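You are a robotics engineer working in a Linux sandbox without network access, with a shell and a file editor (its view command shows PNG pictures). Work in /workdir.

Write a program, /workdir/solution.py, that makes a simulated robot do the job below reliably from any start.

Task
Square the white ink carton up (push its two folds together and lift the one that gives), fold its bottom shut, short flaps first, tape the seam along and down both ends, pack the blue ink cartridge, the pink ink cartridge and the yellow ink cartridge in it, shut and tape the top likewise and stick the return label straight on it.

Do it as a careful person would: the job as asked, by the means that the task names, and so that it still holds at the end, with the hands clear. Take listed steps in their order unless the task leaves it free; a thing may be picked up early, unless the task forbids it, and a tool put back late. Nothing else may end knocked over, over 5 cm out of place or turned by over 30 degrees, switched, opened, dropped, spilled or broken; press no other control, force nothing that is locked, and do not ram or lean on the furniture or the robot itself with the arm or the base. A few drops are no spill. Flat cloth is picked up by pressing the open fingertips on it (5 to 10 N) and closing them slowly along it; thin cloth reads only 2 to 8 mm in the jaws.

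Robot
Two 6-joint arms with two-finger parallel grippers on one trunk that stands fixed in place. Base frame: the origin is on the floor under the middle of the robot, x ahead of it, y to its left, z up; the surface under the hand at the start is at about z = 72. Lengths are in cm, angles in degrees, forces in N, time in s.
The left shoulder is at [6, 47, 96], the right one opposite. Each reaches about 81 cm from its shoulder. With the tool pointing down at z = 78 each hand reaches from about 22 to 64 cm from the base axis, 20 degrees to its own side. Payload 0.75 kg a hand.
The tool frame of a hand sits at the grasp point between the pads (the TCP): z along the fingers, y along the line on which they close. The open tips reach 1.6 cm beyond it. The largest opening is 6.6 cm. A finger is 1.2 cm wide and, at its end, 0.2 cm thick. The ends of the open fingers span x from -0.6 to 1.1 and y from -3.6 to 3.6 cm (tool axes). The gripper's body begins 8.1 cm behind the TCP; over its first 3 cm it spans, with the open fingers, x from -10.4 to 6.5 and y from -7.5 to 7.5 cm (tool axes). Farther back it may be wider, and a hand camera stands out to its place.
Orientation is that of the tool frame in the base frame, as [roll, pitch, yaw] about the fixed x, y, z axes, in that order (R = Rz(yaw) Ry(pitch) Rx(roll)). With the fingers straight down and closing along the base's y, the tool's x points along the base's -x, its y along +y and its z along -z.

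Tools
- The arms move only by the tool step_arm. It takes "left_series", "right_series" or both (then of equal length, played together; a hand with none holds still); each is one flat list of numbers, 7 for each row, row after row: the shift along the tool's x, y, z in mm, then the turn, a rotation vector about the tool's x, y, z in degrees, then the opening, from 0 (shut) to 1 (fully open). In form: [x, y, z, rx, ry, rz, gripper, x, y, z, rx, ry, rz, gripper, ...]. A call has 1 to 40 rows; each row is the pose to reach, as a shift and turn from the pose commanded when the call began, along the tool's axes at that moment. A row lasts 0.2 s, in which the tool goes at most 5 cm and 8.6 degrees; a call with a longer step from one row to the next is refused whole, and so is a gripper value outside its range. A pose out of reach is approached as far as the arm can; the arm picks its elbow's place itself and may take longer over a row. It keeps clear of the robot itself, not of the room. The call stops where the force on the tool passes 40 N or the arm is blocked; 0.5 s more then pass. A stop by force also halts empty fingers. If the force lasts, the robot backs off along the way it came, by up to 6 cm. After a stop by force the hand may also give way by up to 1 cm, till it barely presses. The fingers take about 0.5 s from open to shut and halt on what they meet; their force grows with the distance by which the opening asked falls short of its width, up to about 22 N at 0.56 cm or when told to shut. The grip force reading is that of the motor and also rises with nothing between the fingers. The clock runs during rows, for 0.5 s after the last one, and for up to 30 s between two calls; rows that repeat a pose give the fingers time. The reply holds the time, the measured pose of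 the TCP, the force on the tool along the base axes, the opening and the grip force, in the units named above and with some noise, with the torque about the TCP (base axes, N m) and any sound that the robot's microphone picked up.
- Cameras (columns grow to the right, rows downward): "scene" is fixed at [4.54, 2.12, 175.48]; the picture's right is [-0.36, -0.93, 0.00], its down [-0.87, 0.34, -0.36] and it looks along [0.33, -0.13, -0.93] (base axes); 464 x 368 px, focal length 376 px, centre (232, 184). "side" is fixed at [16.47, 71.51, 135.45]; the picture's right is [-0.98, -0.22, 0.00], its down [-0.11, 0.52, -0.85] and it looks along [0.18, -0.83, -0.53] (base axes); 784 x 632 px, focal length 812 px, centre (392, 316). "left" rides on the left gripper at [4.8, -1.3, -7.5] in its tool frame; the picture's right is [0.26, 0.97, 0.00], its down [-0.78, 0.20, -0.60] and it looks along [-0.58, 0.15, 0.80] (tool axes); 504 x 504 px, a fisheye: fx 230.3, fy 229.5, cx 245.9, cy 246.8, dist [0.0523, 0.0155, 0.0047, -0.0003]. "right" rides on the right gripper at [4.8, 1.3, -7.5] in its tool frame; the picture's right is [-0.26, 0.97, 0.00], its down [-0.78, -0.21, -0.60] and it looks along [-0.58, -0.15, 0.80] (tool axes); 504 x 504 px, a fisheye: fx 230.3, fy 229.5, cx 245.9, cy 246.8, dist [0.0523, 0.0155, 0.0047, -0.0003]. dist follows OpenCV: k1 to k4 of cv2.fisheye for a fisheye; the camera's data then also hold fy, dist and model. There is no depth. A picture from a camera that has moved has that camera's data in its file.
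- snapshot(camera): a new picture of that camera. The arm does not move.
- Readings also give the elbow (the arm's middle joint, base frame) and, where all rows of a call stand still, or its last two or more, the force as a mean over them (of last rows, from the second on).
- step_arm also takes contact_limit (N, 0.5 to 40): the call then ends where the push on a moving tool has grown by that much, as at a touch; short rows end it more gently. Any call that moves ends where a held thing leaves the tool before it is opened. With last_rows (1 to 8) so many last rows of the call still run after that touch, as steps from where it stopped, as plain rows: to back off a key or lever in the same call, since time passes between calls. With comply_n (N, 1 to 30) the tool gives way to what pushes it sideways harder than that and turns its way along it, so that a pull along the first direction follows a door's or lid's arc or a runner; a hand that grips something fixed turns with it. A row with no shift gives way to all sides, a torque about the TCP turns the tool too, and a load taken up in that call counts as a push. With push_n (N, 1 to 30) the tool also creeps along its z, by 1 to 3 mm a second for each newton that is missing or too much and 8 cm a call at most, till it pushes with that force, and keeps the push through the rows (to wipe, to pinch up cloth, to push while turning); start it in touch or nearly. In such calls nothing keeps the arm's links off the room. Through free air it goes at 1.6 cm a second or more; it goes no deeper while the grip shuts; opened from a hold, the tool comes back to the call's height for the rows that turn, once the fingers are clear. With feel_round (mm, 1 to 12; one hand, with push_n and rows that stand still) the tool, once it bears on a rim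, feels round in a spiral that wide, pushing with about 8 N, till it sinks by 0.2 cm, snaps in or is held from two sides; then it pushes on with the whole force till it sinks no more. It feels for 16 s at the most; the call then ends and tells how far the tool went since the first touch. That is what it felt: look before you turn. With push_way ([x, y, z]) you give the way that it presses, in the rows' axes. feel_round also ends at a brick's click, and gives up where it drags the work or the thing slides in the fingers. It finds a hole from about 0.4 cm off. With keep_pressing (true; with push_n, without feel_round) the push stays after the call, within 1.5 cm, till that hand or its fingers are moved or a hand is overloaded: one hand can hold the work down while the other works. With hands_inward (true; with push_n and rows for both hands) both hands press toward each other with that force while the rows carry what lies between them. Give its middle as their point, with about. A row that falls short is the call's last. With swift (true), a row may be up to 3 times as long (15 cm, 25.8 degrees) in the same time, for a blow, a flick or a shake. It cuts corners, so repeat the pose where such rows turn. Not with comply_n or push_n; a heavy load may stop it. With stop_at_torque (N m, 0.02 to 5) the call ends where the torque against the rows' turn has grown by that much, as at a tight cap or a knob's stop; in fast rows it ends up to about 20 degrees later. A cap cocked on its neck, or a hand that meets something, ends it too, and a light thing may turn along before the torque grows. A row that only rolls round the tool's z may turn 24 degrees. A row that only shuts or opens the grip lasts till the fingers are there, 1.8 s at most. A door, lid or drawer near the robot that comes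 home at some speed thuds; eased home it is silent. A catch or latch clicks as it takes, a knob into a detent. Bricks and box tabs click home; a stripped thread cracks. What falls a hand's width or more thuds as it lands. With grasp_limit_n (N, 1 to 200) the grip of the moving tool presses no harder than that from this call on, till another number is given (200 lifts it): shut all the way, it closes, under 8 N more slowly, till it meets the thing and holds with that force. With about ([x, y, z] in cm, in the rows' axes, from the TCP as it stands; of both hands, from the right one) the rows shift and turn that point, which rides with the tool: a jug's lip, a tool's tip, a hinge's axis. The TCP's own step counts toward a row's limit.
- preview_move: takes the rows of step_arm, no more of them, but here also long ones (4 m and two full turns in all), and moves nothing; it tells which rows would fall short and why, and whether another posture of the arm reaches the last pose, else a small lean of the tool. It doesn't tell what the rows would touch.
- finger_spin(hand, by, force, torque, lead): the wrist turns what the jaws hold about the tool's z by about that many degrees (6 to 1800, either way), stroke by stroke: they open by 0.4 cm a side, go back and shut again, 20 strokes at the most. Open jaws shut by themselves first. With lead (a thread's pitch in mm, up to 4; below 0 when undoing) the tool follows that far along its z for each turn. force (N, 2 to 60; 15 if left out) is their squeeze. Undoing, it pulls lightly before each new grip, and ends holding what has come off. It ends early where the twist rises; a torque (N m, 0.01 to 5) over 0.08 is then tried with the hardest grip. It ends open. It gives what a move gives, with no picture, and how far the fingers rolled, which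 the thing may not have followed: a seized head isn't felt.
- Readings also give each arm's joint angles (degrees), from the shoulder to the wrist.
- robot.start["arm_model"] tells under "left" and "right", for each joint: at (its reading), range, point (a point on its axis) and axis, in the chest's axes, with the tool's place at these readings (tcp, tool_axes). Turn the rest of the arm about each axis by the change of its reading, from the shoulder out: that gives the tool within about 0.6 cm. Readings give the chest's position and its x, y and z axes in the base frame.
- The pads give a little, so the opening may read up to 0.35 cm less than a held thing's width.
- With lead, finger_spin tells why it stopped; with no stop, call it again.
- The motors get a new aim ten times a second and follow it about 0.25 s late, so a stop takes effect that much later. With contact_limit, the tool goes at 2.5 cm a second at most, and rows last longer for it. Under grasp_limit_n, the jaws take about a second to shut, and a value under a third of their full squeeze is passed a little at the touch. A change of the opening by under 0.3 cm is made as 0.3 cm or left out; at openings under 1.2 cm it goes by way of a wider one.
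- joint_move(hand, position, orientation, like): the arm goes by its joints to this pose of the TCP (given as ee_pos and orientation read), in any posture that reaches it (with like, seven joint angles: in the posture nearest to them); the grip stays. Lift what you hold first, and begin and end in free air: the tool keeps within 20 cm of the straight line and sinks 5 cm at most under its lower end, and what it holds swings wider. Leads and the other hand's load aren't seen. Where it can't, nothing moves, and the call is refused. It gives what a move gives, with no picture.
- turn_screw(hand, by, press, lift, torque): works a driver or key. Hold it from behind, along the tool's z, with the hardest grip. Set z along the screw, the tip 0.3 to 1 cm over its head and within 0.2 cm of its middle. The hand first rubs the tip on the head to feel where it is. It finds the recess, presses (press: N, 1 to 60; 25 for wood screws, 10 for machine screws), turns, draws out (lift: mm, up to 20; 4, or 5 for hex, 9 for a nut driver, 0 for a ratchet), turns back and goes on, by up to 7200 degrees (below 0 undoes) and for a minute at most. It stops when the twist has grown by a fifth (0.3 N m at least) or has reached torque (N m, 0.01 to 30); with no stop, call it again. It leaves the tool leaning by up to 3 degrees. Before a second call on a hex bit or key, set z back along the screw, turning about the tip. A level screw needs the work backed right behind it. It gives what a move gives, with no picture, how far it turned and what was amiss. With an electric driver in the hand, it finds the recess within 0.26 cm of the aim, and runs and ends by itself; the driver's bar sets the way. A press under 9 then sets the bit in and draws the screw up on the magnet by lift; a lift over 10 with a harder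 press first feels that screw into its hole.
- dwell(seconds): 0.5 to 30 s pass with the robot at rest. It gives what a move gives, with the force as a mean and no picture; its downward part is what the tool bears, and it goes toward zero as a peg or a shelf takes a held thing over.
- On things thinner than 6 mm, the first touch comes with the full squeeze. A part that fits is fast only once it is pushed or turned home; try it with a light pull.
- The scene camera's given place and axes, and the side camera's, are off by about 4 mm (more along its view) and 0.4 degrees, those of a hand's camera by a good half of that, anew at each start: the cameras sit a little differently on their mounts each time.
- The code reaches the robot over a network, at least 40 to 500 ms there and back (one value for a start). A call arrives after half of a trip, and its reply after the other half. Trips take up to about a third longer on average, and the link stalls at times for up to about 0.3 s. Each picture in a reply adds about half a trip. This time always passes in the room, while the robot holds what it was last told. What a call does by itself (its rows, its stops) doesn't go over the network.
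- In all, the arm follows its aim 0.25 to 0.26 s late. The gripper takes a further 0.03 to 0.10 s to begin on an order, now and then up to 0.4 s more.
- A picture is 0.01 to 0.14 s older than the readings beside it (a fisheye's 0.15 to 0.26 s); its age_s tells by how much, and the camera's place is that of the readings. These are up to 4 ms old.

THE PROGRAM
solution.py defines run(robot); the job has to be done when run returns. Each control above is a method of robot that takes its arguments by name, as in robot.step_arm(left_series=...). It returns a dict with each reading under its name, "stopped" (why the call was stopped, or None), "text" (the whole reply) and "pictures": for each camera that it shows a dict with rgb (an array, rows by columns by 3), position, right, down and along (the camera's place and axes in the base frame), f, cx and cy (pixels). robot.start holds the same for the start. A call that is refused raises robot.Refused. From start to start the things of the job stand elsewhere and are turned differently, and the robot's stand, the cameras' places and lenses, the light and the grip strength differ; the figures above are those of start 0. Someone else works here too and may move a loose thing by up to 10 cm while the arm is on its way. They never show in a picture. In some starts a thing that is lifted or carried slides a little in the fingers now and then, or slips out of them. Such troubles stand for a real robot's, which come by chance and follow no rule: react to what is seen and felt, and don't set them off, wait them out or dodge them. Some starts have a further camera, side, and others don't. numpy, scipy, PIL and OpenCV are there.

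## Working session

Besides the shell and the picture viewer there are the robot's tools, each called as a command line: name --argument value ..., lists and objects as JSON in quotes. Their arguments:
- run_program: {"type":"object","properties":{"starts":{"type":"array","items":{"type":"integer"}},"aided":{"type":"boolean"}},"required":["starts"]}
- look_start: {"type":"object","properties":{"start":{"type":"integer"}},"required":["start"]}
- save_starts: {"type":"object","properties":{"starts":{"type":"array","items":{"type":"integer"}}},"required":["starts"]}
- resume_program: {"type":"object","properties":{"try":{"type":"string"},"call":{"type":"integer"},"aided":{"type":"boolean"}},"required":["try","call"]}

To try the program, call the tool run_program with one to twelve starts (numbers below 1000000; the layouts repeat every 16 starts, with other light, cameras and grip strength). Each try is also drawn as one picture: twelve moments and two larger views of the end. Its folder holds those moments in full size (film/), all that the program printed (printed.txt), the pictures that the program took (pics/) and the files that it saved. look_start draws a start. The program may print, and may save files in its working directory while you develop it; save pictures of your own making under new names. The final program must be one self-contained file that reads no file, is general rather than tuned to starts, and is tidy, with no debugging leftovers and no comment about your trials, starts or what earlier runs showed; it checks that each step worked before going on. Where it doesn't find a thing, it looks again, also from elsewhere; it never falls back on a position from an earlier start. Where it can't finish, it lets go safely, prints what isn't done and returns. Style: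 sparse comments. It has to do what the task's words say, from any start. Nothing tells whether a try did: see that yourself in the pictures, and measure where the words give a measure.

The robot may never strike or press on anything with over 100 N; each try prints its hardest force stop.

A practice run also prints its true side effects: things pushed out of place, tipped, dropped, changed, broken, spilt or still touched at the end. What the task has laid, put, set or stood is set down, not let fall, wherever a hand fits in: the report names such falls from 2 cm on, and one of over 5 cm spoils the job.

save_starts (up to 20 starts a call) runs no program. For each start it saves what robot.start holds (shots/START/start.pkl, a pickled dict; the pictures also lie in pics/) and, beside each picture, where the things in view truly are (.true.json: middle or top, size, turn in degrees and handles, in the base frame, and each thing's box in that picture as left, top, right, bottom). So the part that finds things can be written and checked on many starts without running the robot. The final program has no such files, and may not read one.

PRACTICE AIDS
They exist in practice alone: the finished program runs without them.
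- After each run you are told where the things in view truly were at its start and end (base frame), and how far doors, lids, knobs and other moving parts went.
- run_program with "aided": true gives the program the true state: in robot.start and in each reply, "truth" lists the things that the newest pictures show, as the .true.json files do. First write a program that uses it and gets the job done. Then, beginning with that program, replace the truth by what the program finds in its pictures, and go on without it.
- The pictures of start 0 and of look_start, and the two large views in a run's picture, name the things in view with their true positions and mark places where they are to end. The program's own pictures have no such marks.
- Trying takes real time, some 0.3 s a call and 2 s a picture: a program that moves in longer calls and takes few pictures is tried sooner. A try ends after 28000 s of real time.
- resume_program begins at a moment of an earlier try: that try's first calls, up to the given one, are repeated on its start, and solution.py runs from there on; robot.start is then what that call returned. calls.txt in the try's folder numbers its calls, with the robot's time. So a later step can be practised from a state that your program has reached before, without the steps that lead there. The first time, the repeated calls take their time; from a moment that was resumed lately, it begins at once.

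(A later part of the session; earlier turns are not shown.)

```bash
cd /workdir; sed -n 1,300p dev/job.py | cut -c1-260
```

```text
def on_flap(hinge, angle, radius, off=0.35, along=0.):
    return apply(hinge, rot(Y, -angle) @ [off, along, radius])


def both(function):
    return {hand: function(hand) for hand in HANDS}


def series(stages):
    return both(lambda hand: [stage[hand] for stage in stages])


def lagging(rig, hands, limit):
    return any(np.linalg.norm(rig.arms[hand].lag) > limit for hand in hands)


def clear_way(rig, flat):
    """Frames through which the flat carton can slide to where the hands can open it."""
    rim, finger = apply(inverse(flat.frame), box_points(flat.box(), 2)), box_points(span([-5, -32, 3], [-0.5, -26, 5]), 2)
    lack = lambda frame, points, room: max(0, room - min(clearance(apply(frame, points), box) for box in rig.boxes('carton')))
    frames = lambda x, y, yaw, first: [flat.frame, shifted(flat.frame, first * Y), placed(x, y, TABLE, yaw)]

    def dislike(x, y, yaw, first):
        _, B, C = frames(x, y, yaw, first)
        crowded = 3 * max(lack(blend(B, C, s), rim, 1.5) for s in np.linspace(0.15, 1, 6)) + lack(C, rim, 2.5) + lack(C, finger, 1)
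        return crowded + (3 * abs(x - CLEAR[0]) + abs(y - CLEAR[1]) / 2 + abs(yaw - CLEAR[2]) / 3 + abs(first) / 2) / 4

    return frames(*min(itertools.product((48, 48.5, 49, 49.5), range(0, 11), range(-9, 7, 3), (0, 2, -2)), key=lambda place: dislike(*place)))


def draw(rig, flat, way):
    """Slides the flat carton with a hand pressing on either end."""

    def path(hand, y, height):
        def pressing(*orientation):
            tool = lambda frame, z: frame @ tip_pose([-1, y, height + z], toward(*orientation))
            return {hand: [tool(way[0], 9), *[tool(frame, 0) for frame in way], tool(way[-1], 9)]}

        return pressing(*choose(rig, itertools.product(range(0, 360, 20), (5, 14), (0, 180)), pressing, rig.room('carton'), 0.5)[0])[hand]

    paths = {'left': path('left', 8, 0.8), 'right': path('right', -22.5, 1.1)}
    to = lambda *numbers: both(lambda hand: [paths[hand][k] for k in numbers])
    approach(rig, flat, 0.5, **paths)
    rig.go(**to(1), speed=1.2, hold=0)
    rig.go(**to(1), push=both(lambda hand: -5 * Z), hold=1)
    rig.go(**to(2, 3), speed=0.8, turn=2, hold=2)
    trace(rig, 'drawn')
    rig.go(**to(3), push=both(lambda hand: 0 * Z), hold=0)
    rig.go(**to(4), hold=0)
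    rig.things['carton'] = Flat(*way[-1][:2, 3], heading(way[-1][:3, 0]))


def squeeze(rig, flat):
    """Pins the lower layer by its flap's jutting edge, pushes the right fold toward the left one and lifts it with a finger's pad."""
    level, shove, inward = (0.72, 0.5, 0.95)[rig.count['squeezes'] % 3], 0.7, flat.frame[:3, 1]

    def lifter(lean, roll):
        places = [(2, 1.3, 12, 20), (2, 1.3, 2, 20), (2, 1.3, 0, 20), (2, -0.1, 0, 20), (10, -0.2, 0, 22), (24, -0.3, 0, 25), (45, -0.3, -0.4, 28),
                  (70, 0, -0.9, 28), (95, 0, -1.2, 28), (40, 3, 8, 25)]
        return {'right': [flat.frame @ tip_pose(flat.rise(skew) + [shove - 3.5, -11.1 - out, up - 0.65], rot(Y, -lean) @ toward(90, tilt, roll),
                                                TIP - 3.3 * sin(roll) * Y) for skew, out, up, tilt in places]}

    def pin(*orientation):
        places = [(-1, 10), (-1, 2.5), (-1, level), (shove, level), (shove + 0.4, 0.45), (-1, 10)]
        return {'left': [flat.frame @ tip_pose([x - LENGTH, -0.5, z], toward(*orientation)) for x, z in places]}

    option, cost = choose(rig, itertools.product((0, 10, 20), (90, -90)), lifter, rig.room('carton'), 1, dislike=lambda lean, roll: lean / 50)
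    right = lifter(*option)['right']
    boxes = [*rig.room('carton'), span([shove - LENGTH, -12, 0], [LENGTH, 13, 16], flat.frame), *hand_boxes(right[3]), *hand_boxes(right[8])]
    option, more = choose(rig, itertools.product(range(-20, 11, 5), (44, 45, 46, 47), (90, -90)), pin, boxes, spared=3, margin=1,
                          dislike=lambda azimuth, tilt, roll: abs(azimuth) / 50)
    left = pin(*option)['left']
    if max(cost, more) > 1.6 and max(np.divide(gap(flat.frame, (way := clear_way(rig, flat))[-1]), [1, 4])) > 1:
        return draw(rig, flat, way)
    rig.swing(left=left, right=right, grip={'left': 0, 'right': 1})
    confirm(rig, flat)
    rig.count['squeezes'] += 1
    rig.go(left=left[1], right=right[1], speed=1.5)
    rig.learn(*HANDS)
    rig.go(left=left[2:4], speed=0.5, hold=0)
    rig.go(left=left[4], speed=0.1, push={'left': -10 * Z}, hold=1)
    trace(rig, 'pinned', 'side scene left')
    rig.go(right=[right[2], blend(right[2], right[3], 0.7)], speed=0.5, hold=1)
    rig.press(rig.right, rig.right.at, inward, 1.5, 6)
    right = [shifted(T, np.clip(inward @ (rig.right.at - right[3])[:3, 3], -0.5, 1.2) * inward) for T in right]
    trace(rig, 'touch')
    rig.go(right=right[4:6], speed=0.5, hold=0)
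    trace(rig, 'a24', 'side scene')
    rig.go(right=right[6:9], push={'right': inward}, speed=0.8, hold=9)
    trace(rig, 'a95', 'side scene')
    rig.go(right=[right[7], right[6], right[9]], push={'right': 0 * Z}, speed=1.2, hold=0)
    rig.go(left=left[5], push={'left': 0 * Z}, speed=1.5, hold=0)
    rig.things['carton'] = flat.at([*flat.numbers[:3], 38])


def stand(rig, flat):
    """Tips the half open carton over its far end by its upper flap, lifts it and stands it on that end."""
    depth, edge = 3, flat.frame @ pose(LENGTH * X)
    pinch = flat.rise() * [0, 0.5, 1] + [depth - 2 * LENGTH, 0, -0.15]
    tipped = lambda pitch: apply(edge, rot(Y, pitch) @ pinch)

    def stages(slant, dip, roll, turn):
        tool = lambda p, pitch, frame=edge: tip_pose(p, frame[:3, :3] @ rot(Y, pitch) @ toward(slant, 90, roll))
        end = placed(SPOT[0], -6, TABLE + 2 * LENGTH - depth, turn)
        outside, down = tipped(0) - (depth + 0.5) * edge[:3, 0], apply(end, [5.3, 0, 0.3])
        return {'right': [tool(outside + 9 * Z, dip), tool(outside + 0.5 * Z, dip), tool(tipped(0), dip), tool(tipped(0.6 * dip), dip), tool(tipped(dip + 2), dip),
                          tool(tipped(dip) * [1, 1, 0] - 2 * X + (down[2] + 1) * Z, dip + 12),
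                          tool((tipped(dip) + down) / 2 * [1, 1, 0] - X + (down[2] + 5) * Z, 62, blend(edge, end, 0.5)),
                          tool(down + 4 * Z, 90, end), tool(down, 90, end), tool(down + 6 * Z, 90, end)]}

    option, _ = choose(rig, itertools.product(range(0, 36, 5), (18, 22, 26, 30), (90, -90), range(-20, 21, 10)), stages, rig.room('carton'), 0.9,
                       dislike=lambda slant, dip, roll, turn: (slant / 40)**4 + dip / 50 + abs(turn) / 50)
    path = stages(*option)['right']
    approach(rig, flat, 0.9, right=path)
    rig.go(right=path[1:3], speed=1, hold=1)
    trace(rig, 'astride', 'side scene')
    rig.go(right=path[3], speed=0.6, grip={'right': 0.3}, ease=True, hold=0)
    rig.go(right=path[4], speed=0.6, grip={'right': 0}, ease=True)
    trace(rig, 'pinched', 'side scene')
    rig.go(right=path[5:8], speed=1.5, turn=4)
    rig.learn('right')
    trace(rig, 'hang', 'side scene')
    rig.go(right=path[8], speed=0.5, hold=1)
    trace(rig, 'down')
    rig.jaws(right=0.4)
    rig.go(right=path[9], hold=0)
    rig.things['carton'] = Carton('down', SPOT[0], -6, 90 + option[3], 45)


def half_corner(diagonal, skew):
    return (skew if diagonal > 0 else 180 - skew) / 2


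def corner_opening(diagonal, skew, reach=3.3):
    return reach * sin(half_corner(diagonal, skew)) / 3.3


def corner_grips(frame, diagonal, skew, depth, tilt, slant=0, roll=0, back=0., reach=3.3):
    """Both hands with their open jaws astride opposite upright edges, so far below the frame; the tips bear within reach of them."""
    half = half_corner(diagonal, skew)
    edge = placed(*HALF[0] * X + diagonal * HALF[1] * rot(Z, skew) @ X - depth * Z, diagonal * half)
    point = [CARD / 2 / sin(half) - reach * cos(half) * cos(slant), reach * sin(half)**2 / cos(half) * sin(slant), 0]
    grip = edge @ tip_pose(point + (back + 0.55 * cos(tilt)) * rot(Z, slant) @ X, toward(180 + slant, tilt, roll))
    return both(lambda hand: frame @ FACING[hand] @ grip)


def diagonal_heading(diagonal, skew=90):
    return heading(HALF[0] * X + diagonal * HALF[1] * rot(Z, skew) @ X)


def overbend(rig, carton):
    """Pushes two upright edges toward each other, past square, so that the walls spring back to square. A sharp edge jams if taken deep."""
    diagonal = 1 if carton.skew < 100 else -1
    reach = lambda skew: np.interp(half_corner(diagonal, skew), [27, 47, 62], [1.4, 1.9, 3.3])
    angle = 55 if diagonal < 0 else 138 + 4 * (carton.skew > 70)
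    skews = [*np.linspace(carton.skew, angle, 5), (angle + 90) / 2, 90 - 4 * diagonal]
    line = placed(*carton.frame[:3, 3], carton.yaw + diagonal_heading(diagonal, carton.skew))
    end = placed(*SPOT + [-1, 1], line[2, 3], np.clip(heading(line[:3, 0]) % 360, 68, 116))

    def stages(tilt, slant):
        def grips(skew, part, back=0):
            frame = blend(line, end, min(1, part / 4)) @ pose(R=rot(Z, -diagonal_heading(diagonal, skew)))
            return corner_grips(frame, diagonal, skew, 4.5, tilt, slant, back=back, reach=reach(skew))

        return series([grips(carton.skew, 0, 6), *map(grips, skews, range(7)), grips(skews[-1], 7, 5)])

    option, cost = choose(rig, itertools.product((45, 55, 65, 75), range(-30, 31, 10)), stages, rig.room('carton'), 0.8,
                          dislike=lambda tilt, slant: abs(slant) / 20 + (tilt < 50))
    if cost > 6:
        return carry(rig, carton, [*SPOT, 95 - diagonal_heading(diagonal, carton.skew)])
    path = stages(*option)
    opening = lambda skew, more=0.: both(lambda hand: min(1, corner_opening(diagonal, skew, reach(skew)) + more))
    approach(rig, carton, opening(carton.skew, 0.4)['left'], **path)
    rig.go(**both(lambda hand: path[hand][1]), speed=1, hold=1)
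    rig.learn(*HANDS)
    rig.jaws(**opening(carton.skew, 0.03), wait=1)
    trace(rig, 'astride')
    for k, skew in enumerate(skews[1:], 2):
        went = rig.go(**both(lambda hand: path[hand][k]), grip=opening(skew), ease=True, speed=0.6, turn=3, hold=18 * (k == 5))
        trace(rig, 'skew%d' % skew, '')
        if not went or lagging(rig, HANDS, 3.5):
            break
    rig.jaws(left=1, right=1, wait=1)
    rig.go(**both(lambda hand: path[hand][-1]), hold=0)
    rig.things['carton'] = carton.at([*end[:2, 3], heading(end[:3, 0]) - diagonal_heading(diagonal), 90])


def squared(carton):
    return 78 < carton.skew < 103


def square_up(rig):
    carton = find(rig, rig.things['carton'], Flat(*SPOT, 0, 35))
    if isinstance(carton, Carton):
        return squared(carton) or overbend(rig, carton)
    return stand(rig, carton) if carton.skew > 24 else squeeze(rig, carton)


def flip(rig, carton):
    """Turns the carton over about a diagonal, clamped between both hands."""
    depth, line = 4.75, carton.yaw + diagonal_heading(-1, carton.skew)
    start = carton.frame @ pose(-depth * Z)

    def frames(x, y, sense, way):
        turned = lambda part, z: pose([x, y, z], rot(rot(Z, way) @ X, 180 * sense * part) @ rot(Z, way - line) @ start[:3, :3])
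        return [turned(0, start[2, 3]), *[turned(part, np.interp(part, [0, 0.6, 1], [90.5, 91.5, 80])) for part in np.linspace(0, 1, 9)], turned(1, 77.3)]

    def stages(tilt, *place):
        tilts = [tilt, *(90 + (tilt - 90) * np.cos(np.linspace(0, math.pi, 9))), 180 - tilt]
        grips = lambda frame, tilt, back=0: corner_grips(frame, -1, carton.skew, 0, tilt, roll=180, back=back)
        way = frames(*place)
        return series([grips(start, tilt, 6), grips(start, tilt), *map(grips, way, tilts), grips(way[-1], tilts[-1], 4)])

    option, _ = choose(rig, itertools.product((55, 62, 70), (40, 43), (-7, -4, -1), (1, -1), (80, 90, 100)), stages, rig.room('carton'), 0.7,
                       dislike=lambda tilt, x, y, sense, way: (70 - tilt) / 30 + abs(y + 4) / 20 + (100 - way) / 100)
    path = stages(*option)
    part = lambda first, last: both(lambda hand: path[hand][first:last])
    clamp = lambda way, force: {'left': -force * rot(Z, way) @ X, 'right': force * rot(Z, way) @ X}
    approach(rig, carton, 0.7, **path)
    rig.go(**part(1, 2), speed=1, hold=0)
    rig.go(**part(1, 2), push=clamp(line, 10), hold=1)
    rig.go(**part(2, 3), push=clamp(option[-1], 11), speed=1.2, turn=3, hold=1)
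    trace(rig, 'clamped')
    rig.go(**part(3, 4), speed=1, hold=1)
    trace(rig, 'up', 'side scene')
    rig.go(**part(4, 12), speed=1.5, turn=5, hold=1)
    trace(rig, 'over', 'side scene')
    rig.go(**part(12, 13), speed=0.6, hold=1)
    trace(rig, 'down')
    rig.go(**part(12, 13), push=clamp(0, 0), hold=1)
    rig.go(**part(13, 14), speed=1.5, hold=0)
    end = frames(*option[1:])[-1]
    rig.things['carton'] = Carton('up', *end[:2, 3], heading(end[:3, 0]), 180 - carton.skew)


def turn_over(rig):
    """Turned or not, the carton has much the same outline; the tape tells which."""
    expected = rig.things['carton']
    if expected.way == 'down':
        return flip(rig, find(rig, expected))
    unturned = lambda carton, turn=0: Carton('down', *carton.middle, carton.yaw + turn, *[90] * 5)
    carton = find(rig, expected, unturned(expected, -2 * diagonal_heading(-1)))
    turned = not taped(unturned(carton), carton.view)
    rig.things['carton'] = Carton('up', *carton.numbers[:4]) if turned else unturned(carton)
    return turned


def astray(carton, place=WORKING, slack=1.):
    return np.linalg.norm(carton.middle - place[:2]) > 2 * slack or abs(carton.yaw - place[2]) > 6 * slack


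def carry(rig, carton, place):
    """Lifts the open carton by a long flap and sets it down at a place; sliding would skew it."""

    def plan(hand):
        def stages(side, along, lean, roll, turn):
            pinch = inverse(carton.frame) @ carton.hinge(HANDS[side], 'long') @ tip_pose([0, along, FLAP - 3], toward(90, lean, roll))
            tool = lambda s, z: placed(*carton.middle + s * (place[:2] - carton.middle), carton.frame[2, 3] + z, carton.yaw + s * turn) @ pinch
            return {hand: [tool(0, 6), tool(0, 0), *[tool(s, 2) for s in np.linspace(0, 1, 6)], tool(1, 0), tool(1, 5)]}

        turns = wrap(place[2] - carton.yaw, 180) * np.array([1, 0.5])
        option, cost = choose(rig, itertools.product((0, 1), (0, -3, 3), range(-24, 25, 8), (0, 180), [*turns, turns[0] - 180 * np.sign(turns[0])]), stages,
                              rig.room('carton'), 0.7, dislike=lambda side, along, lean, roll, turn: abs(along) / 10 + abs(lean) / 80 + 2 * (turn == turns[1] != 0))
        return cost, hand, stages(*option)[hand], option[-1]

    _, hand, path, turn = min(map(plan, HANDS))
    approach(rig, carton, 0.7, **{hand: path})
    rig.go(**{hand: path[1]}, speed=1.2, hold=1)
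    rig.jaws(**{hand: 0})
    rig.go(**{hand: path[2:-2]}, speed=1.2, turn=4, hold=1)
    trace(rig, 'carried', '')
    rig.go(**{hand: path[-2]}, speed=0.5, hold=1)
    rig.jaws(**{hand: 0.4})
    rig.go(**{hand: path[-1]}, hold=0)
    rig.things['carton'] = carton.at([*place[:2], carton.yaw + turn])


def steer(rig, carton, place=WORKING):
    """Turns and slides the carton toward a place by its edges."""
    turn = place[2] - carton.yaw

    def stages(diagonal, part, tilt, slant):
        end = carton.at([*place[:2], carton.yaw + part * turn]).frame
        grips = lambda frame, back=0: corner_grips(frame, diagonal, carton.skew, 2.5, tilt, slant, back=back)
        return series([grips(carton.frame, 4), *[grips(blend(carton.frame, end, s)) for s in np.linspace(0, 1, 4)], grips(end, 4)])

    tilts = (60, 70) if min(carton.bent.values()) < -20 else (40, 50, 60)
    option, _ = choose(rig, itertools.product((1, -1), np.linspace(0, 1, 21), tilts, (0, -20, 20)), stages, rig.room('carton'), 0.7,
                       dislike=lambda diagonal, part, tilt, slant: abs(turn) * (1 - part) / 5 + abs(slant) / 80)
    path = stages(*option)
    approach(rig, carton, corner_opening(option[0], carton.skew), **path)
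    rig.go(**both(lambda hand: path[hand][1]), speed=1, hold=1)
    rig.go(**both(lambda hand: path[hand][2:-1]), speed=1.2, turn=3, hold=1)
    trace(rig, 'steered', '')
    rig.go(**both(lambda hand: path[hand][-1]), grip=both(lambda hand: 1), hold=1)
    rig.things['carton'] = carton.at([*place[:2], carton.yaw + option[1] * turn])
```

```bash
cd /workdir; sed -n 1,390p dev/rig.py | cut -c1-260
```

```text
NOTHING = np.zeros((0, 3))
SOFTNESS = np.array([0.33, 0.29, 0.16, 0.8, 0.5, 3])
FOLDED = 147


class Failed(Exception):
    pass


    """A step is to be begun anew."""


def toward(azimuth, tilt, roll=0):
    """Fingers leaning from straight down toward an azimuth; at roll 0 the housing is on top."""
    return rot(Z, azimuth) @ rot(Y, -tilt) @ np.diag([-1., 1, -1]) @ rot(Z, roll)


def tip_pose(p, R, point=TIP):
    return pose(np.asarray(p, float) - R @ point, R)


def strain(hand, paths, near):
    """How badly an arm follows each of some paths of poses, and the joint angles to begin with."""
    Q, spare = postures(hand, paths)
    cost = (overrun(Q, 8) + 0.1 * overrun(Q, 30)).sum(-1).max(-1) / 3 + np.maximum(0, 25 - np.abs(Q[..., 4])).max(-1) / 15
    cost += (3 * np.maximum(0, 1.5 - spare) + 0.1 * np.maximum(0, 5 - spare)).max(-1)
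    cost += np.maximum(0, Q[..., 2] - FOLDED).max(-1) / 2
    cost += 20 * (np.abs(np.diff(Q, axis=-2)) > 150).any((-1, -2)) + np.abs(Q[..., 0, :] - near).sum(-1) / 1000
    side = cost.argmin(0)
    return cost.min(0), np.where(side[..., None], Q[1, ..., 0, :], Q[0, ..., 0, :])


def best_joints(hand, path, near):
    """Joint angles for the first of some poses, in the posture that serves them all."""
    path = path if isinstance(path, list) else [path]
    cost, q = strain(hand, np.array([blend(A, B, s) for A, B in zip(path, path[1:]) for s in (0, 0.25, 0.5, 0.75)] + path[-1:]), near)
    if cost > 28:
        raise Again(f'the {hand} hand does not reach there')
    return q


def choose(rig, options, make, boxes, opening=0, spared=4, dislike=None, margin=1.5, cargo=None):
    """The option whose paths of poses suit the arms best and leave the hands most room, and what it costs."""
    options = list(options)
    made = [make(*option) for option in options]
    paths = {hand: np.array([path[hand] for path in made]) for hand in made[0]}
    cost = sum(strain(hand, P, rig.arms[hand].aim)[0] for hand, P in paths.items())
    cost = cost + [dislike(*option) if dislike else 0 for option in options]
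    skin = hull(opening, spared) if cargo is None else np.vstack([hull(opening, spared), cargo])
    best, least = 0, math.inf
    for batch in np.array_split(np.argsort(cost), math.ceil(len(cost) / 30)):
        if cost[batch[0]] >= least:
            break
        total = cost[batch]
        for P in paths.values():
            points = skin @ P[batch, :, :3, :3].swapaxes(-1, -2) + P[batch, :, None, :3, 3]
            room = np.array([clearance(points, box).min(-1) for box in boxes])
            total = total + np.maximum(0, margin - room).max(0) + 3 * np.maximum(0, 0.4 - room).sum(0)
        if total.min() < least:
            best, least = batch[total.argmin()], total.min()
    explain(rig, make, options[best], least, made[best], boxes, skin)  #D
    return options[best], least


def flatten(rows):
    return [round(float(v), 4) for move, opening in rows for v in (*move[:3, 3] * 10, *rotvec(move[:3, :3]), opening)]


def overrun(q, margin=0):
    return np.maximum(0, np.maximum(LIMITS[:, 0] + margin - q, q - LIMITS[:, 1] + margin))


class Arm:
    def __init__(self, hand):
        self.hand = hand
        self.offset, self.bias = np.zeros(6), np.zeros(6)
        self.mount = np.eye(4)
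        self.grip = 1.
        self.point, self.push = TIP, np.zeros(3)
        self.load_at, self.load = TIP, 0.
        self.cargo = NOTHING

    def read(self, reply):
        get = lambda key: reply[f'{self.hand}_{key}']
        self.reading = pose(get('ee_pos'), Rotation.from_euler('xyz', get('orientation'), degrees=True).as_matrix())
        self.angles = np.delete(get('joint angles'), 2) * MIRROR[self.hand]
        self.opening, self.force = get('opening'), np.array(get('force'))

    def restart(self, push=0 * Z):
        """Guesses the commanded pose, after the robot has changed it by itself."""
        self.sent, self.aim, self.push, self.adrift = self.command(self.q, 0, push), self.q, push, True

    @property
    def q(self):
        return self.angles + self.offset

    @property
    def at(self):
        return chain(self.hand, self.q)[0] @ inverse(chain(self.hand, self.angles)[0]) @ self.reading

    @property
    def goal(self):
        return chain(self.hand, self.aim)[0]

    @property
    def tip(self):
        return apply(self.at, TIP)

    @property
    def lag(self):
        return apply(self.goal, TIP) - self.tip

    def boxes(self):
        tool, points, _ = chain(self.hand, self.q)
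        links = [span([-4, -4, -3], [4, 4, 33], pose(a, aim(b - a, Y))) for a, b in zip(points[1:3], points[2:4])]
        return hand_boxes(tool) + links

    def command(self, q, sense, push):
        """The pose to ask for, so that the joints get to q against friction, droop, load and push."""
        T, points, axes = chain(self.hand, q)
        moments = np.cross(apply(T, self.point) - points, push) + np.cross(apply(T, self.load_at) - points, self.load * Z)
        give = SOFTNESS * (moments * axes).sum(1) / 100
        lever = np.linalg.norm((apply(T, [0, 0, -8]) - SHOULDER[self.hand])[:2]) / 30
        friction = np.array([0.15, 0.15 + 0.55 * lever, 0.39, 0.18, 0.25, 0.18])
        droop = np.array([-0.1, 0.85 - 0.8 * lever, -0.1, 0, 0, 0])
        return chain(self.hand, q - self.offset + self.bias + droop + give + sense * friction)[0]


class Rig:
    def __init__(self, robot):
        self.robot = robot
        self.arms = {hand: Arm(hand) for hand in HANDS}
        self.left, self.right = self.arms.values()
        self.scene_fix = np.eye(4)
        self.things, self.doubted, self.slipped, self.home = {}, {}, set(), None
        self.held, self.width, self.way_back = None, 0, None
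        self.sounds, self.count = [], collections.Counter()
        self.read(robot.start)
        for arm in self.arms.values():
            arm.sent, arm.aim, arm.adrift = arm.reading, arm.q, False

    def read(self, reply):
        self.reply = reply
        self.sounds += re.findall(r'heard:(.*)', reply['text'])
        for arm in self.arms.values():
            arm.read(reply)
        return reply

    def plan(self, goals, speed, turn):
        """Joint rows through lists of goals: poses are reached in a line, joint angles by the joints."""
        rows = [{hand: self.arms[hand].aim for hand in goals}]
        for k in range(max(map(len, goals.values()))):
            first = rows[-1]
            ends = {hand: path[min(k, len(path) - 1)] for hand, path in goals.items()}
            starts = {hand: chain(hand, q)[0] for hand, q in first.items()}
            done, stride = 0., 1.
            while done < 1 - 1e-9:
                stride = min(stride * 1.5, 1 - done)
                for _ in range(12):
                    row, load = {}, 0
                    for hand, end in ends.items():
                        last, s = rows[-1][hand], done + stride
                        if end.ndim == 1:
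                            row[hand] = first[hand] + s * (end - first[hand])
                        else:
                            row[hand] = solve_joints(hand, blend(starts[hand], end, s), last)
                        shift, angle = gap(chain(hand, last)[0], chain(hand, row[hand])[0])
                        load = max(load, shift / speed, angle / turn, np.abs(row[hand] - last).max() / 13)
                    if load <= 1:
                        break
                    stride *= max(0.3, 0.97 / load)
                done += stride
                rows.append(row)
        return rows

    def go(self, speed=2.5, turn=6., hold=2, grip=None, ease=False, push=None, options=None, **goals):
        """Moves one hand or both; tells whether all of the way was gone. With ease the jaws move in step with it."""
        rows = self.plan({hand: g if isinstance(g, list) else [g] for hand, g in goals.items()}, speed, turn)
        return self.follow(rows, hold, grip, ease, push, options)

    def follow(self, rows, hold=2, grip=None, ease=False, push=None, options=None):
        arms, moving = [self.arms[hand] for hand in rows[0]], len(rows) - 1
        changes = [(push or {}).get(arm.hand, arm.push) - arm.push for arm in arms]
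        ramp = max(1, math.ceil(np.linalg.norm(changes, axis=1).max() / 4))
        rows += [rows[-1]] * (max(0, ramp - moving) + max(1, 2 * hold))
        senses, steps = np.zeros((len(arms), 6)), []
        for k, (last, row) in enumerate(zip(rows, rows[1:]), 1):
            senses = np.clip(senses + [(row[hand] - last[hand]) / 0.12 for hand in row], -1, 1) * (k < len(rows) - 1)
            steps.append([])
            for arm, sense, change in zip(arms, senses, changes):
                force = arm.push + change * min(1, k / ramp)
                opening = np.interp(k if ease else moving, [0, moving], [arm.grip, (grip or {}).get(arm.hand, arm.grip)])
                steps[-1].append((arm.command(row[arm.hand], sense, force), row[arm.hand], force, opening))
        return self.play(arms, steps, options or {})

    def play(self, arms, steps, options):
        """Sends steps of pose, joints, push and opening; goes on after stops that only tell of jaws losing touch."""
        for _ in range(12):
            rows, last = [], [arm.sent for arm in arms]
            for step in steps:
                parts = 1 + int(np.max([np.divide(gap(T, end[0]), [4.8, 8.4]) for T, end in zip(last, step)]))
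                rows += [[(blend(T, end[0], (i + 1) / parts), *end[1:]) for T, end in zip(last, step)] for i in range(parts)]
                last = [end[0] for end in step]
            series = {arm.hand + '_series': flatten((inverse(arm.sent) @ T, opening) for T, _, _, opening in column)
                      for arm, column in zip(arms, zip(*rows[:40]))}
            reply = self.read(self.robot.step_arm(**series, **options))
            short = re.search(r'out of reach.*?row (\d+)', reply['text'])
            slipped = re.search(r'stopped in row (\d+).*held thing left', reply['text'])
            done = int((slipped or short)[1]) if slipped or short else min(40, len(rows))
            for arm, reached in zip(arms, rows[done - 1]):
                arm.sent, arm.aim, arm.push, arm.grip = reached
                if np.abs(arm.q - arm.aim).max() > 25:
                    arm.aim = solve_joints(arm.hand, arm.goal, arm.q)
            for arm in self.arms.values() if reply['stopped'] else ():
                arm.restart()
            if short or reply['stopped'] and not slipped:
                return False
            steps = rows[max(0, done - 2):] if slipped or reply['stopped'] else rows[done:]
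            if not steps:
                return True
        return False

    def press(self, arm, goal, way, force, wait):
        """Waits some rows, then moves a hand by what it lacks to a pose, while the robot keeps up a push one way."""
        move = inverse(arm.at) @ goal
        count = 1 + int(gap(arm.at, goal)[0] / 0.6)
        rows = flatten((blend(np.eye(4), move, np.clip(k / count, 0, 1)), arm.grip) for k in range(1 - wait, count + 2))
        self.read(self.robot.step_arm(**{arm.hand + '_series': rows}, push_n=force, push_way=(way @ arm.at[:3, :3]).tolist()))
        arm.restart((force + 2) * way)

    def swing(self, grip=None, speed=3.5, **goals):
        """Goes by the joints, round what is in the way, to joint angles, a pose or the first of some poses."""
        ends = {hand: g if np.shape(g) == (6,) else best_joints(hand, g, self.arms[hand].aim) for hand, g in goals.items()}
        for part in (1, 0.5, 0.3):
            self.travel(ends, grip, part * speed)
            for arm in map(self.arms.get, ends):
                if arm.adrift:
                    self.cross(arm, arm.aim)
            if max(np.abs(self.arms[hand].q - end).max() for hand, end in ends.items()) < 12:
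                return
        raise Again('an arm did not get where it should')

    def travel(self, ends, grip, speed):
        paths = {}
        for hand, end in ends.items():
            other = self.arms[HANDS[hand == 'left']]
            boxes = self.room()
            for q in (other.aim, ends.get(other.hand, other.aim)):
                boxes += hand_boxes(chain(other.hand, q)[0])
            paths[hand] = route(self.arms[hand], end, boxes)
        count = max(map(len, paths.values()))
        rows = self.plan({hand: path if len(path) == count else np.linspace(self.arms[hand].aim, path[0], count + 1)[1:] for hand, path in paths.items()}, speed, 7.5)
        straight = lambda row: [hand for hand in row if abs(row[hand][4]) < 12]
        runs = [list(run) for _, run in itertools.groupby(rows, key=lambda row: bool(straight(row)))]
        for run, after in zip(runs, [*runs[1:], rows[-1:]]):
            if straight(run[0]):
                for hand in {hand for row in run for hand in straight(row)}:
                    self.cross(self.arms[hand], after[0][hand])
            elif not self.follow([{hand: self.arms[hand].aim for hand in paths}, *run], grip=grip):
                return

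    def cross(self, arm, q):
        """Leads an arm by its joints: that works near a straight wrist too, and leaves no doubt about the commanded pose."""
        T = arm.command(q, 0, arm.push)
        try:
            self.read(self.robot.joint_move(hand=arm.hand, position=T[:3, 3].tolist(), like=np.insert((q - arm.offset) * MIRROR[arm.hand], 2, 0).tolist(),
                                            orientation=Rotation.from_matrix(T[:3, :3]).as_euler('xyz', degrees=True).tolist()))
            arm.sent, arm.aim, arm.adrift = T, q, False
        except self.robot.Refused:
            print('  !! refused')  #D
            self.go(**{arm.hand: q})

    def boxes(self, *but):
        return [thing.box() for name, thing in self.things.items() if name not in (*but, self.held)]

    def room(self, *but):
        return FURNITURE + self.boxes(*but)

    def wait(self, seconds):
        self.read(self.robot.dwell(seconds=seconds))

    def heard(self, sound):
        """How often a sound was heard since last asked."""
        count = sum(len(re.findall(r'\b' + sound, line)) for line in self.sounds)
        self.sounds = [line.replace(sound, '') for line in self.sounds]
        return count

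    def jaws(self, wait=3, options=None, **openings):
        return self.go(hold=wait, grip=openings, options=options, **{hand: self.arms[hand].aim for hand in openings})

    def learn(self, *hands):
        """In free air: takes what the joints still lack as their bias."""
        for hand in hands:
            arm = self.arms[hand]
            if np.abs(arm.aim - arm.q).max() < 4:
                arm.bias, arm.aim = arm.bias + arm.aim - arm.q, arm.q

    def picture(self, camera):
        return self.placed(camera, self.robot.snapshot(camera=camera)['pictures'][camera])

    def placed(self, name, picture):
        camera = Camera(picture)
        camera.name = name
        if name in HANDS:
            arm = self.arms[name]
            camera.angles = arm.angles
            camera.in_hand = inverse(chain(name, arm.angles)[0]) @ camera.T
            camera.T = chain(name, arm.q)[0] @ arm.mount @ camera.in_hand
        else:
            camera.T = camera.T @ self.scene_fix
        return camera


def hull(opening, spared=0):
    """Points on the surface of a hand, in its tool frame, save for so many cm of the fingertips."""
    points = [[0.35 + edge * (0.55 + 0.32 * back), side * (3.3 * opening + 0.2 + 0.38 * back), 1.6 - back]
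              for back in np.arange(spared, 7.5, 1.2) for edge in (-1, 0, 1) for side in (-1, 1)]
    return np.vstack([points, *[box_points(box, 2.2) for box in HAND_PARTS]])


def clearance(points, box):
    frame, half = box
    outside = np.abs(apply(inverse(frame), points)) - half
    return (np.linalg.norm(np.maximum(outside, 0), axis=-1) + np.minimum(outside.max(-1), 0)).min(-1)


def span(low, high, frame=np.eye(4)):
    low, high = np.asarray(low, float), np.asarray(high, float)
    return frame @ pose((low + high) / 2), (high - low) / 2


def box_points(box, step=4):
    frame, half = box
    grid = np.meshgrid(*[np.linspace(-h, h, 1 + math.ceil(2 * h / step)) for h in half])
    points = np.stack(grid, -1).reshape(-1, 3)
    return apply(frame, points[(np.abs(points) > half - 1e-6).any(1)])


FURNITURE = [span([-35, -70, 76.5], [15, 70, 83.5]), span([0, -150, 0], [150, 150, TABLE]), span([-35, -36, 83.5], [15, 36, 97])]
HAND_PARTS = [span([-2.7, -7.6, -10.2], [2, 7.6, -7.4]), span([-11, -2.2, -13.5], [-4, 2.2, -9]), span([4.3, -2.2, -10], [6.5, 2.2, -7]),
              span([-2, -2, -22], [2, 2, -12])]
HAND_BOXES = [span([-2, -4, -7], [2.5, 4, 1.6]), span([-11, -7.5, -14], [6.5, 7.5, -7]), span([-3, -3, -25], [3, 3, -14])]


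def hand_boxes(T):
    return [(T @ frame, half) for frame, half in HAND_BOXES]


def bodies(hand, Q, points):
    """Where points of a hand, and its forearm, are at many sets of joint angles."""
    Q = np.atleast_2d(Q)
    turned = lambda axes, *angles: Rotation.from_euler(axes, np.column_stack(angles), degrees=True).as_matrix()
    elbow = SHOULDER[hand] + turned('ZY', Q[:, 0], Q[:, 1] + CRANK)[..., 2] * UPPER
    fore = turned('ZY', Q[:, 0], Q[:, 1] + Q[:, 2] - 90)
    tool = fore @ turned('XYX', *Q[:, 3:].T) @ TOOL_AT_ZERO
    tcp = elbow + fore[..., 0] * FORE + tool[..., 2] * HAND
    sleeve = np.array([[x, y, z] for x in (12, 18, 24, 30) for y in (-2.5, 2.5) for z in (-2.5, 2.5)])
    return np.concatenate([points @ tool.transpose(0, 2, 1) + tcp[:, None], sleeve @ fore.transpose(0, 2, 1) + elbow[:, None]], 1)


def route(arm, end, boxes, margin=2.5):
    """Joint angles by way of which an arm gets to others with the most room."""
    start, points = arm.aim, np.vstack([hull(arm.grip)[::2], arm.cargo])
    room = lambda P: np.array([clearance(P, box) for box in boxes])
    rims = bodies(arm.hand, [start, end], points)
    at_rims = room(rims)

    def lack(path):
        Q = np.vstack([np.linspace(a, b, 2 + int(np.abs(b - a).max() / 5)) for a, b in zip([start, *path], path)])
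        P = bodies(arm.hand, Q, points)
        away = np.linalg.norm(P[:, None] - rims, axis=-1).max(-1)
        needed = np.minimum(margin, (at_rims[:, None] - 0.3 + 0.1 * away).min(-1))
        return (needed - room(P)).max()

    random = np.random.default_rng(0)
    best, least = [end], lack([end])
    for reach in (8, 16, 28, 45):
        vias = start + (end - start) * random.uniform([0, 0.5], [0.5, 1], (50, 2))[..., None]
        vias += reach * (random.normal(size=(50, 2, 6)) * [0.5, 0.4, 0.5, 0.3, 0.6, 0.3] + [0, -0.8, 0, 0, 0, 0])
        paths = [[*np.clip(via, LIMITS[:, 0] + 8, LIMITS[:, 1] - [8, 8, 178 - FOLDED, 8, 8, 8]), end] for via in vias]
        for path in sorted(paths, key=lambda path: np.abs(np.diff([start, *path], axis=0)).max(1).sum()):
            if least <= 0:
                return best
            if (found := lack(path)) < least:
                best, least = path, found
    print('  !! no route', arm.hand, least)  #D
    return best
```

```bash
cd /workdir; sed -n 486,620p dev/job.py | cut -c1-260; sed -n 826,890p dev/job.py | cut -c1-260; cat dev/dbg.py | cut -c1-220
```

```text
def release(rig, opening):
    arm = rig.right
    rig.slipped.discard(rig.held)
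    rig.held, arm.load, arm.cargo, arm.point = None, 0, NOTHING, TIP
    rig.jaws(right=opening, options={'grasp_limit_n': 200})


def check_hold(rig):
    if abs(rig.right.opening - rig.width) > 0.9:
        lost = rig.held
        release(rig, 0.8)
        rig.slipped.add(lost)
        raise Again(f'the {lost} is not in the hand')


def grasp(rig, thing, width, force, way_back):
    rig.jaws(right=0, options={'grasp_limit_n': force})
    rig.held, rig.width, rig.way_back = thing.name, width, way_back
    check_hold(rig)


def put_back(rig):
    """Lays what the right hand holds where it belongs."""
    rig.swing(right=rig.way_back)
    check_hold(rig)
    rig.go(right=rig.way_back[1:-1], speed=1)
    check_hold(rig)
    release(rig, 0.8)
    rig.go(right=rig.way_back[-1], speed=2, hold=1)


def pack(rig, carton, cartridge, edge):
    """Sets a cartridge across the carton, beside what is there up to an edge."""
    arm, (half, _, height) = rig.right, cartridge.half
    slot, width = edge + 1 + half, 2 * half - 0.1
    place = carton.frame @ pose([slot, 0, (0.35 if abs(slot) + half < 3.7 else 0.8) + height - RIM['up']])

    def stages(side, tilt, lean, shift, turned):
        grip = tip_pose([0, shift, 0.6], toward(side, tilt))
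        pick, put = cartridge.frame @ pose(R=rot(Y, lean)) @ grip, place @ pose(R=rot(Z, turned)) @ pose(sin(side) * tilt / 20 * Y) @ grip
        return {'right': [shifted(pick, 9 * Z), pick, shifted(put, 17 * Z), put]}

    options = itertools.product((90, -90), range(-28, 29, 7), (0, -8, 8, -16, 16) if half < 2 else (0,), (0, -1.5, 1.5), (0, 180))
    opening = min(1, width / 6.6 + 0.35)
    option, _ = choose(rig, options, stages, rig.room('carton', cartridge.name, *packed(rig)) + carton.cover(), opening - 0.15, spared=0, margin=2,
                       dislike=lambda side, tilt, lean, shift, turned: (tilt / 40)**2 + abs(lean) / 16 + abs(shift) / 5)
    over, pick, above, put = path = stages(*option)['right']
    approach(rig, cartridge, opening, 'right', right=path)
    if not rig.go(right=pick, speed=1.2) or lagging(rig, ['right'], 1.3):
        raise Again('a finger has met something')
    grasp(rig, cartridge, width, 14, [over, pick, over])
    arm.cargo = apply(inverse(pick), box_points(cartridge.box(), 3))
    trace(rig, 'gripped')
    rig.go(right=over, speed=1.5)
    check_hold(rig)
    approach(rig, carton, 0, right=[above, put])
    rig.go(right=shifted(put, 7 * Z), speed=2)
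    rig.learn('right')
    check_hold(rig)
    rig.go(right=put, speed=1)
    trace(rig, 'put', 'scene side')
    if arm.lag[2] < -1.2:
        raise Again('the cartridge does not go down')
    rig.things[rig.held] = cartridge.at([*place[:2, 3], carton.yaw])
    release(rig, width / 6.6 + 0.12)
    rig.go(right=above, speed=2)


def packed(rig):
    inside = lambda thing: (np.abs(apply(inverse(rig.things['carton'].frame), thing.frame[:3, 3])[:2]) < HALF).all()
    return [name for name in CARTRIDGES if inside(rig.things[name])]


def hemmed_in(rig, cartridge):
    fingers = apply(cartridge.frame, list(itertools.product((cartridge.half[0] + 2, -cartridge.half[0] - 2), (-1, 1), (0,))))
    return any(clearance(fingers, box) < 0.8 for box in rig.boxes(cartridge.name, 'carton'))


def fill(rig):
    carton = find(rig, rig.things['carton'])
    left_out = [rig.things[name] for name in CARTRIDGES if name not in packed(rig)]
    upright = [kind for kind in ('long', 'short') if max(carton.bent[hand, kind] for hand in HANDS) > -20]
    if not left_out:
        return all([rig.things.pop(name) for name in CARTRIDGES])
    if astray(carton, PACKING, 1 if len(upright) == 2 else 2.5):
        return steer(rig, carton, PACKING)
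    if upright:
        return splay(rig, carton, upright[0])
    cartridge = min(left_out, key=lambda thing: (hemmed_in(rig, thing), thing.half[0]))
    edge = sum(2 * rig.things[name].half[0] + 1 for name in packed(rig)) - 8.5
    return pack(rig, carton, cartridge if cartridge.view is carton.view else find(rig, cartridge), edge)


GUN_GRIP = pose([-19, 3.3, -0.9], np.diag([1., -1, -1]))
GUN_BODY = span([-16.3, -1.2, -2.9], [1.2, 11.3, 2.9])


def gun_path(rig, gun):
    """From lying to hanging: the head stays down while the handle, rising, tips in the jaws."""

    def stages(yaw, back, *lean):
        grip = gun.frame @ GUN_GRIP @ pose(R=from_rotvec([*lean, 0]) @ rot(Z, yaw))
        rise = lambda angle: shifted(grip, 19 * sin(angle) * Z + (19 - back) * (1 - cos(angle)) * gun.frame[:3, 0])
        inward = unit((SHOULDER['right'] - grip[:3, 3]) * [1, 1, 0])
        return {'right': [grip @ pose(-10 * Z), *map(rise, (0, 23, 46)), shifted(rise(46), 9 * Z + back / 3 * inward)]}

    option, _ = choose(rig, itertools.product(range(-10, 11, 2), (0, 10, 20), (0, -8, 8, -16, 16), (0, -12, 12, -24, 24)), stages, rig.room('gun'), 0.7,
                       dislike=lambda yaw, back, *lean: abs(yaw) / 10 + back / 100 + np.linalg.norm(lean) / 8 + 4 * any(lean))
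    return stages(*option)['right']


def take_gun(rig, gun):
    arm, path = rig.right, gun_path(rig, gun)
    approach(rig, gun, 0.8, 'right', right=path)
    rig.go(right=path[1], speed=1.2)
    grasp(rig, gun, 2.2, 16, gun_path(rig, rig.home)[::-1])
    rig.things['gun'] = rig.home
    arm.load, arm.load_at = 2.5, TIP
    rig.go(right=path[2:4], speed=1.2, hold=1)
    rig.jaws(right=0, wait=1, options={'grasp_limit_n': 200})
    arm.load, arm.load_at = 5, np.array([5, -1.5, 4])
    rig.go(right=path[4], speed=1.2)
    check_hold(rig)


def topple(rig, gun):
    """Tips a gun that has fallen onto its roll back onto its side; the finger rises, lest the gun slide."""
    hub, way = apply(gun.frame, [-10.5, 6, 0]), -gun.frame[:3, 2]
    points = [hub + far * way + up * Z for far, up in ((-7, 11), (-4.8, 1), (-3.3, 1), (2.5, 6), (1, 13))]
    path = fingertip(rig, 'right', points, rig.room('gun'), lambda z: z[2] < -0.7 and z @ way > 0.45)
    approach(rig, gun, 0, right=path)
    rig.go(right=path[1:], speed=1)

def label_it(rig):
    carton, label = find(rig, rig.things['carton']), rig.things['label']
    print('  bare', bare(carton, carton.view, 4, [-1, 0]))  #D
    if bare(carton, carton.view, 4, [-1, 0]) > 0.7 and label.view is not carton.view:
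        return True
    return steer(rig, carton) if astray(carton, slack=2) else stick(rig, carton, label if label.view is carton.view else find(rig, label))


def recover(rig):
    """Puts back what is in the hand, eases off and rises."""
    if rig.held:
        rise = np.clip(100 - apply(rig.right.at, rig.right.point)[2], 0, 14)
        rig.go(right=rig.right.aim, push={'right': 0 * Z}, hold=0)
        rig.go(right=shifted(rig.right.goal, rise * Z), speed=1.5)
        put_back(rig)
    rig.go(**both(lambda hand: rig.arms[hand].aim), push=both(lambda hand: 0 * Z), grip=both(lambda hand: max(rig.arms[hand].grip, 0.3)))
    rig.go(**both(lambda hand: shifted(rig.arms[hand].goal, np.clip(100 - rig.arms[hand].tip[2], 0, 6) * Z)), hold=0)


def persist(rig, step, rounds):
    """Each round of a step begins with a look, and either finds the step done or takes it further."""
    for _ in range(rounds):
        try:
            if step(rig):
                return
        except Again as why:
            print(f'Trying again, since {why}.')
            try:
                recover(rig)
            except Again:
                with contextlib.suppress(Again):
                    recover(rig)
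        rig.save('round')
    raise Failed('it does not work out')


STEPS = [('find the things', survey, 1), ('square the carton up', square_up, 14), ('fold its bottom shut', close, 9), ('tape its bottom', seal, 9),
         ('turn it over', turn_over, 8), ('pack the cartridges', fill, 16), ('fold its top shut', close, 7), ('tape its top', seal, 9),
         ('stick the label on', label_it, 6)]


def run(robot):
    rig, left_to_do = Rig(robot), list(STEPS)
    try:
        while left_to_do:
            persist(rig, *left_to_do[0][1:])
            left_to_do.pop(0)
    except (Failed, robot.Refused) as why:
        print(f'Stopped, since {why}. Not done: ' + '; '.join(name for name, _, _ in left_to_do) + '.')
        with contextlib.suppress(Again, robot.Refused):
            recover(rig)
            rig.swing(**PARKED)


import pickle, builtins, os, time
T0 = time.time()
np.set_printoptions(precision=2, suppress=True, linewidth=200)
_out = open('out.txt', 'w')
def print(*a, **k):
    builtins.print(*a, **k, file=_out, flush=True)
_Rig = Rig
class Rig(_Rig):
    calls = -1
    ignore = ()
    has_side = False
    quiet = False
    last_truth = {}
    def read(self, r):
        self.calls += 1
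        with open('replies.txt', 'a') as f: f.write('#%d\n' % self.calls + r['text'] + '\n\n')
        extra = [l[:170] for l in r['text'].split('\n') if l and not re.match(r'(left|right)_|chest|stops so far|time_s|(left|right) joints allow|picture|heard: (rip|snap)', l)]
        if extra and self.calls: print('  !!', self.calls, extra)
        return super().read(r)
    def plan(self, goals, speed, turn):
        rows = super().plan(goals, speed, turn)
        for h in goals:
            Q = np.array([r[h] for r in rows])
            if overrun(Q).any(): print('  !! limits', h, Q.min(0), Q.max(0))
            P = np.array([apply(chain(h, q)[0], hull(self.arms[h].grip)) for q in Q])
            boxes = {'platform': (pose([-10, 0, 80]), np.array([25, 70, 3.5]))}
            c = clearance(P, boxes['platform'])
            if c.min() < 0.3: print('  !! near platform', h, '%.1f' % c.min())
        return rows
    def snap(self, cam, tag):
        r = self.robot.snapshot(camera=cam)
        p = r['pictures'][cam]
        self.calls += 1
        self.last_truth = r
        pickle.dump(dict(cam=self.placed(cam, p).__dict__, pic=p, at={h: a.at for h, a in self.arms.items()}, q={h: a.q for h, a in self.arms.items()}, truth=r.get('truth')), open(f'{tag}_{cam}.pkl', 'wb'))
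        cv2.imwrite(f'{tag}_{cam}.png', p['rgb'][..., ::-1])
        return r
    def picture(self, cam):
        return self.placed(cam, self.snap(cam, 'p%03d' % (self.calls + 1))['pictures'][cam])
    def save(self, tag):
        more = {k: v for k, v in self.__dict__.items() if k not in ('robot', 'arms', 'left', 'right', 'reply', 'last_truth', 'things', 'home', 'doubted')}
        pack = lambda t: t and (type(t).__name__, {k: v for k, v in t.__dict__.items() if k != 'view'})
        pickle.dump(dict(arms={h: dict(a.__dict__) for h, a in self.arms.items()}, more=more, things={n: pack(t) for n, t in self.things.items()},
                         home=pack(self.home), doubted=None), open(f'ck_{self.calls}.pkl', 'wb'))
        print('ck', tag, self.calls, 't', round(self.reply['time_s']), 'real', round(time.time() - T0))
    def load(self, path):
        d = pickle.load(open('/workdir/runs/' + path, 'rb'))
        for h, a in self.arms.items():
            for k in set(d['arms'][h]) - {'reading', 'angles', 'opening', 'force'}: setattr(a, k, d['arms'][h][k])
        self.__dict__.update(d['more'])
        if self.held == 'gun': self.width = 2.2
        def unpack(p):
            if p:
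                t = object.__new__(globals()[p[0]]); t.__dict__.update(p[1]); return t
        self.things = {n: unpack(p) for n, p in d['things'].items()}
        self.home, self.doubted = unpack(d['home']), {}
        for t in self.things.values():
            if isinstance(t, Cartridge) and not hasattr(t, 'half'): t.__init__(t.colour, CARTRIDGE, *t.numbers)
        for t in (self.things['gun'], self.home):
            if not hasattr(t, 'tumbled'): t.__init__(*t.numbers)
        return self
SHORT = {'left wall': 'LW', 'right wall': 'RW', 'back wall': 'BW', 'left bottom flap': 'lb', 'right bottom flap': 'rb', 'front bottom flap': 'fb', 'back bottom flap': 'bb', 'left top flap': 'lt', 'right top flap': 'rt', 
def state(r):
    s = ''
    for t in sorted(r.get('truth') or [], key=lambda t: t['name']):
        n = t['name'].replace('white ink carton', '').strip()
        if n in SHORT and round(t['now']) and n not in ('back wall', 'right wall'): s += ' %s=%d' % (SHORT[n], round(t['now']))
        elif n == '': s += ' C=%s/%d/%d' % (t['centre'], t['yaw'], t['tilt'])
    return s
def rep(rig, tag, cam=None, hands=HANDS, frame=np.eye(4)):
    r = rig.reply
    for c in (cam or '').split(): r = rig.snap(c, tag)
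    f = lambda v, n=1: ','.join('%.*f' % (n, x) for x in v)
    print(tag, *['%s %s lag %s F %s |' % (h[0], f(apply(inverse(frame), rig.arms[h].tip)), f(rig.arms[h].lag @ frame[:3, :3]), f(rig.arms[h].force, 0)) for h in hands], state(r))
def thing(r, name):
    for t in r['truth']:
        if t['name'] == name: return t
def gun_in_tool(rig, r):
    t = thing(r, 'blue tape gun')
    c, h = apply(inverse(rig.right.at), [t['centre'], t['handles'][0]])
    side = np.sign(c[1] - h[1])
    d = c - h
    u = unit([d[0], 0, d[2]])
    v = side * Y
    R = np.column_stack([u, v, np.cross(u, v)])
    a = math.degrees(math.atan2(d @ v, d @ u) - math.atan2(1.75, 9.35))
    R = R @ rot(Z, a)
    return pose(c - R @ [-13.75, 5.1, 0], R)
def trace(rig, tag, cam='scene'):
    if rig.quiet: cam = ''
    cam = ' '.join(c for c in cam.split() if c != 'side' or rig.has_side)
    rep(rig, '%03d%s' % (rig.calls, tag.replace(' ', '')), cam)
def report(rig, what, thing, guess, how):
    if thing is None: return print('  !!', what, guess.name, 'not seen %.2f' % rig.fitted)
    print(what, 'q%.2f' % thing.quality, compare(rig.last_truth.get('truth'), thing), '| off', ','.join('%.1f' % v for v in thing.numbers[:3] - guess.numbers[:3]), how or '')
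def run_steps(rig, first=0, last=99):
    if not first: rig.has_side = 'side' in rig.robot.start['pictures']
    for k, (name, step, rounds) in enumerate(STEPS):
        if first <= k <= last:
            print('####', k, name)
            rig.step = k
            try: persist(rig, step, rounds)
            except Failed as why: return print('FAILED', why)
            rig.save('after %d' % k)
def seam_report(seam, goal, push):
    rig = seam.rig
    G = inverse(seam.frame) @ rig.right.at @ seam.hold
    f = lambda v, n=1: ','.join('%.*f' % (n, x) for x in v)
    print(' %d %s p%s at %s ang %.0f,%.0f,%.0f' % (rig.calls, f(goal), f(push[::2], 0), f(seam.at), math.degrees(math.atan2(-G[0, 0], -G[2, 0])), math.degrees(math.asin(G[1, 0])), math.degrees(math.asin(G[1, 1]))),
          'lag', f(seam.lag), 'fit', f(rig.fitted[[0, 2, 3]], 0), f(rig.fitted[4:6]), '%.2f' % rig.fitted[6], 'o%.2f F' % rig.right.opening, f(rig.right.force @ seam.frame[:3, :3], 0), *''.join(rig.sounds).replace(',', '
def peek(rig):
    """Pictures of both end walls."""
    carton = rig.things['carton']
    for hand in HANDS:
        F = carton.frame @ FACING[hand]
        def stages(d, az, tilt, roll):
            R = toward(az, tilt, roll)
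            return {hand: [F @ tip_pose([11 + d, 0, 9], R)]}
        look = lambda d, az, tilt, roll: 5 * (1 - toward(az, tilt, roll) @ [-0.58, 0, 0.8] @ unit([-d, 0, -18]))
        option, cost = choose(rig, itertools.product((9, 12), range(0, 360, 30), (0, 20, 40), range(0, 360, 30)), stages, rig.room(), 1, dislike=look)
        rig.swing(**stages(*option), grip={hand: 1})
        rig.snap(hand, '%03dpeek' % rig.calls)
        rig.swing(**PARKED)
```

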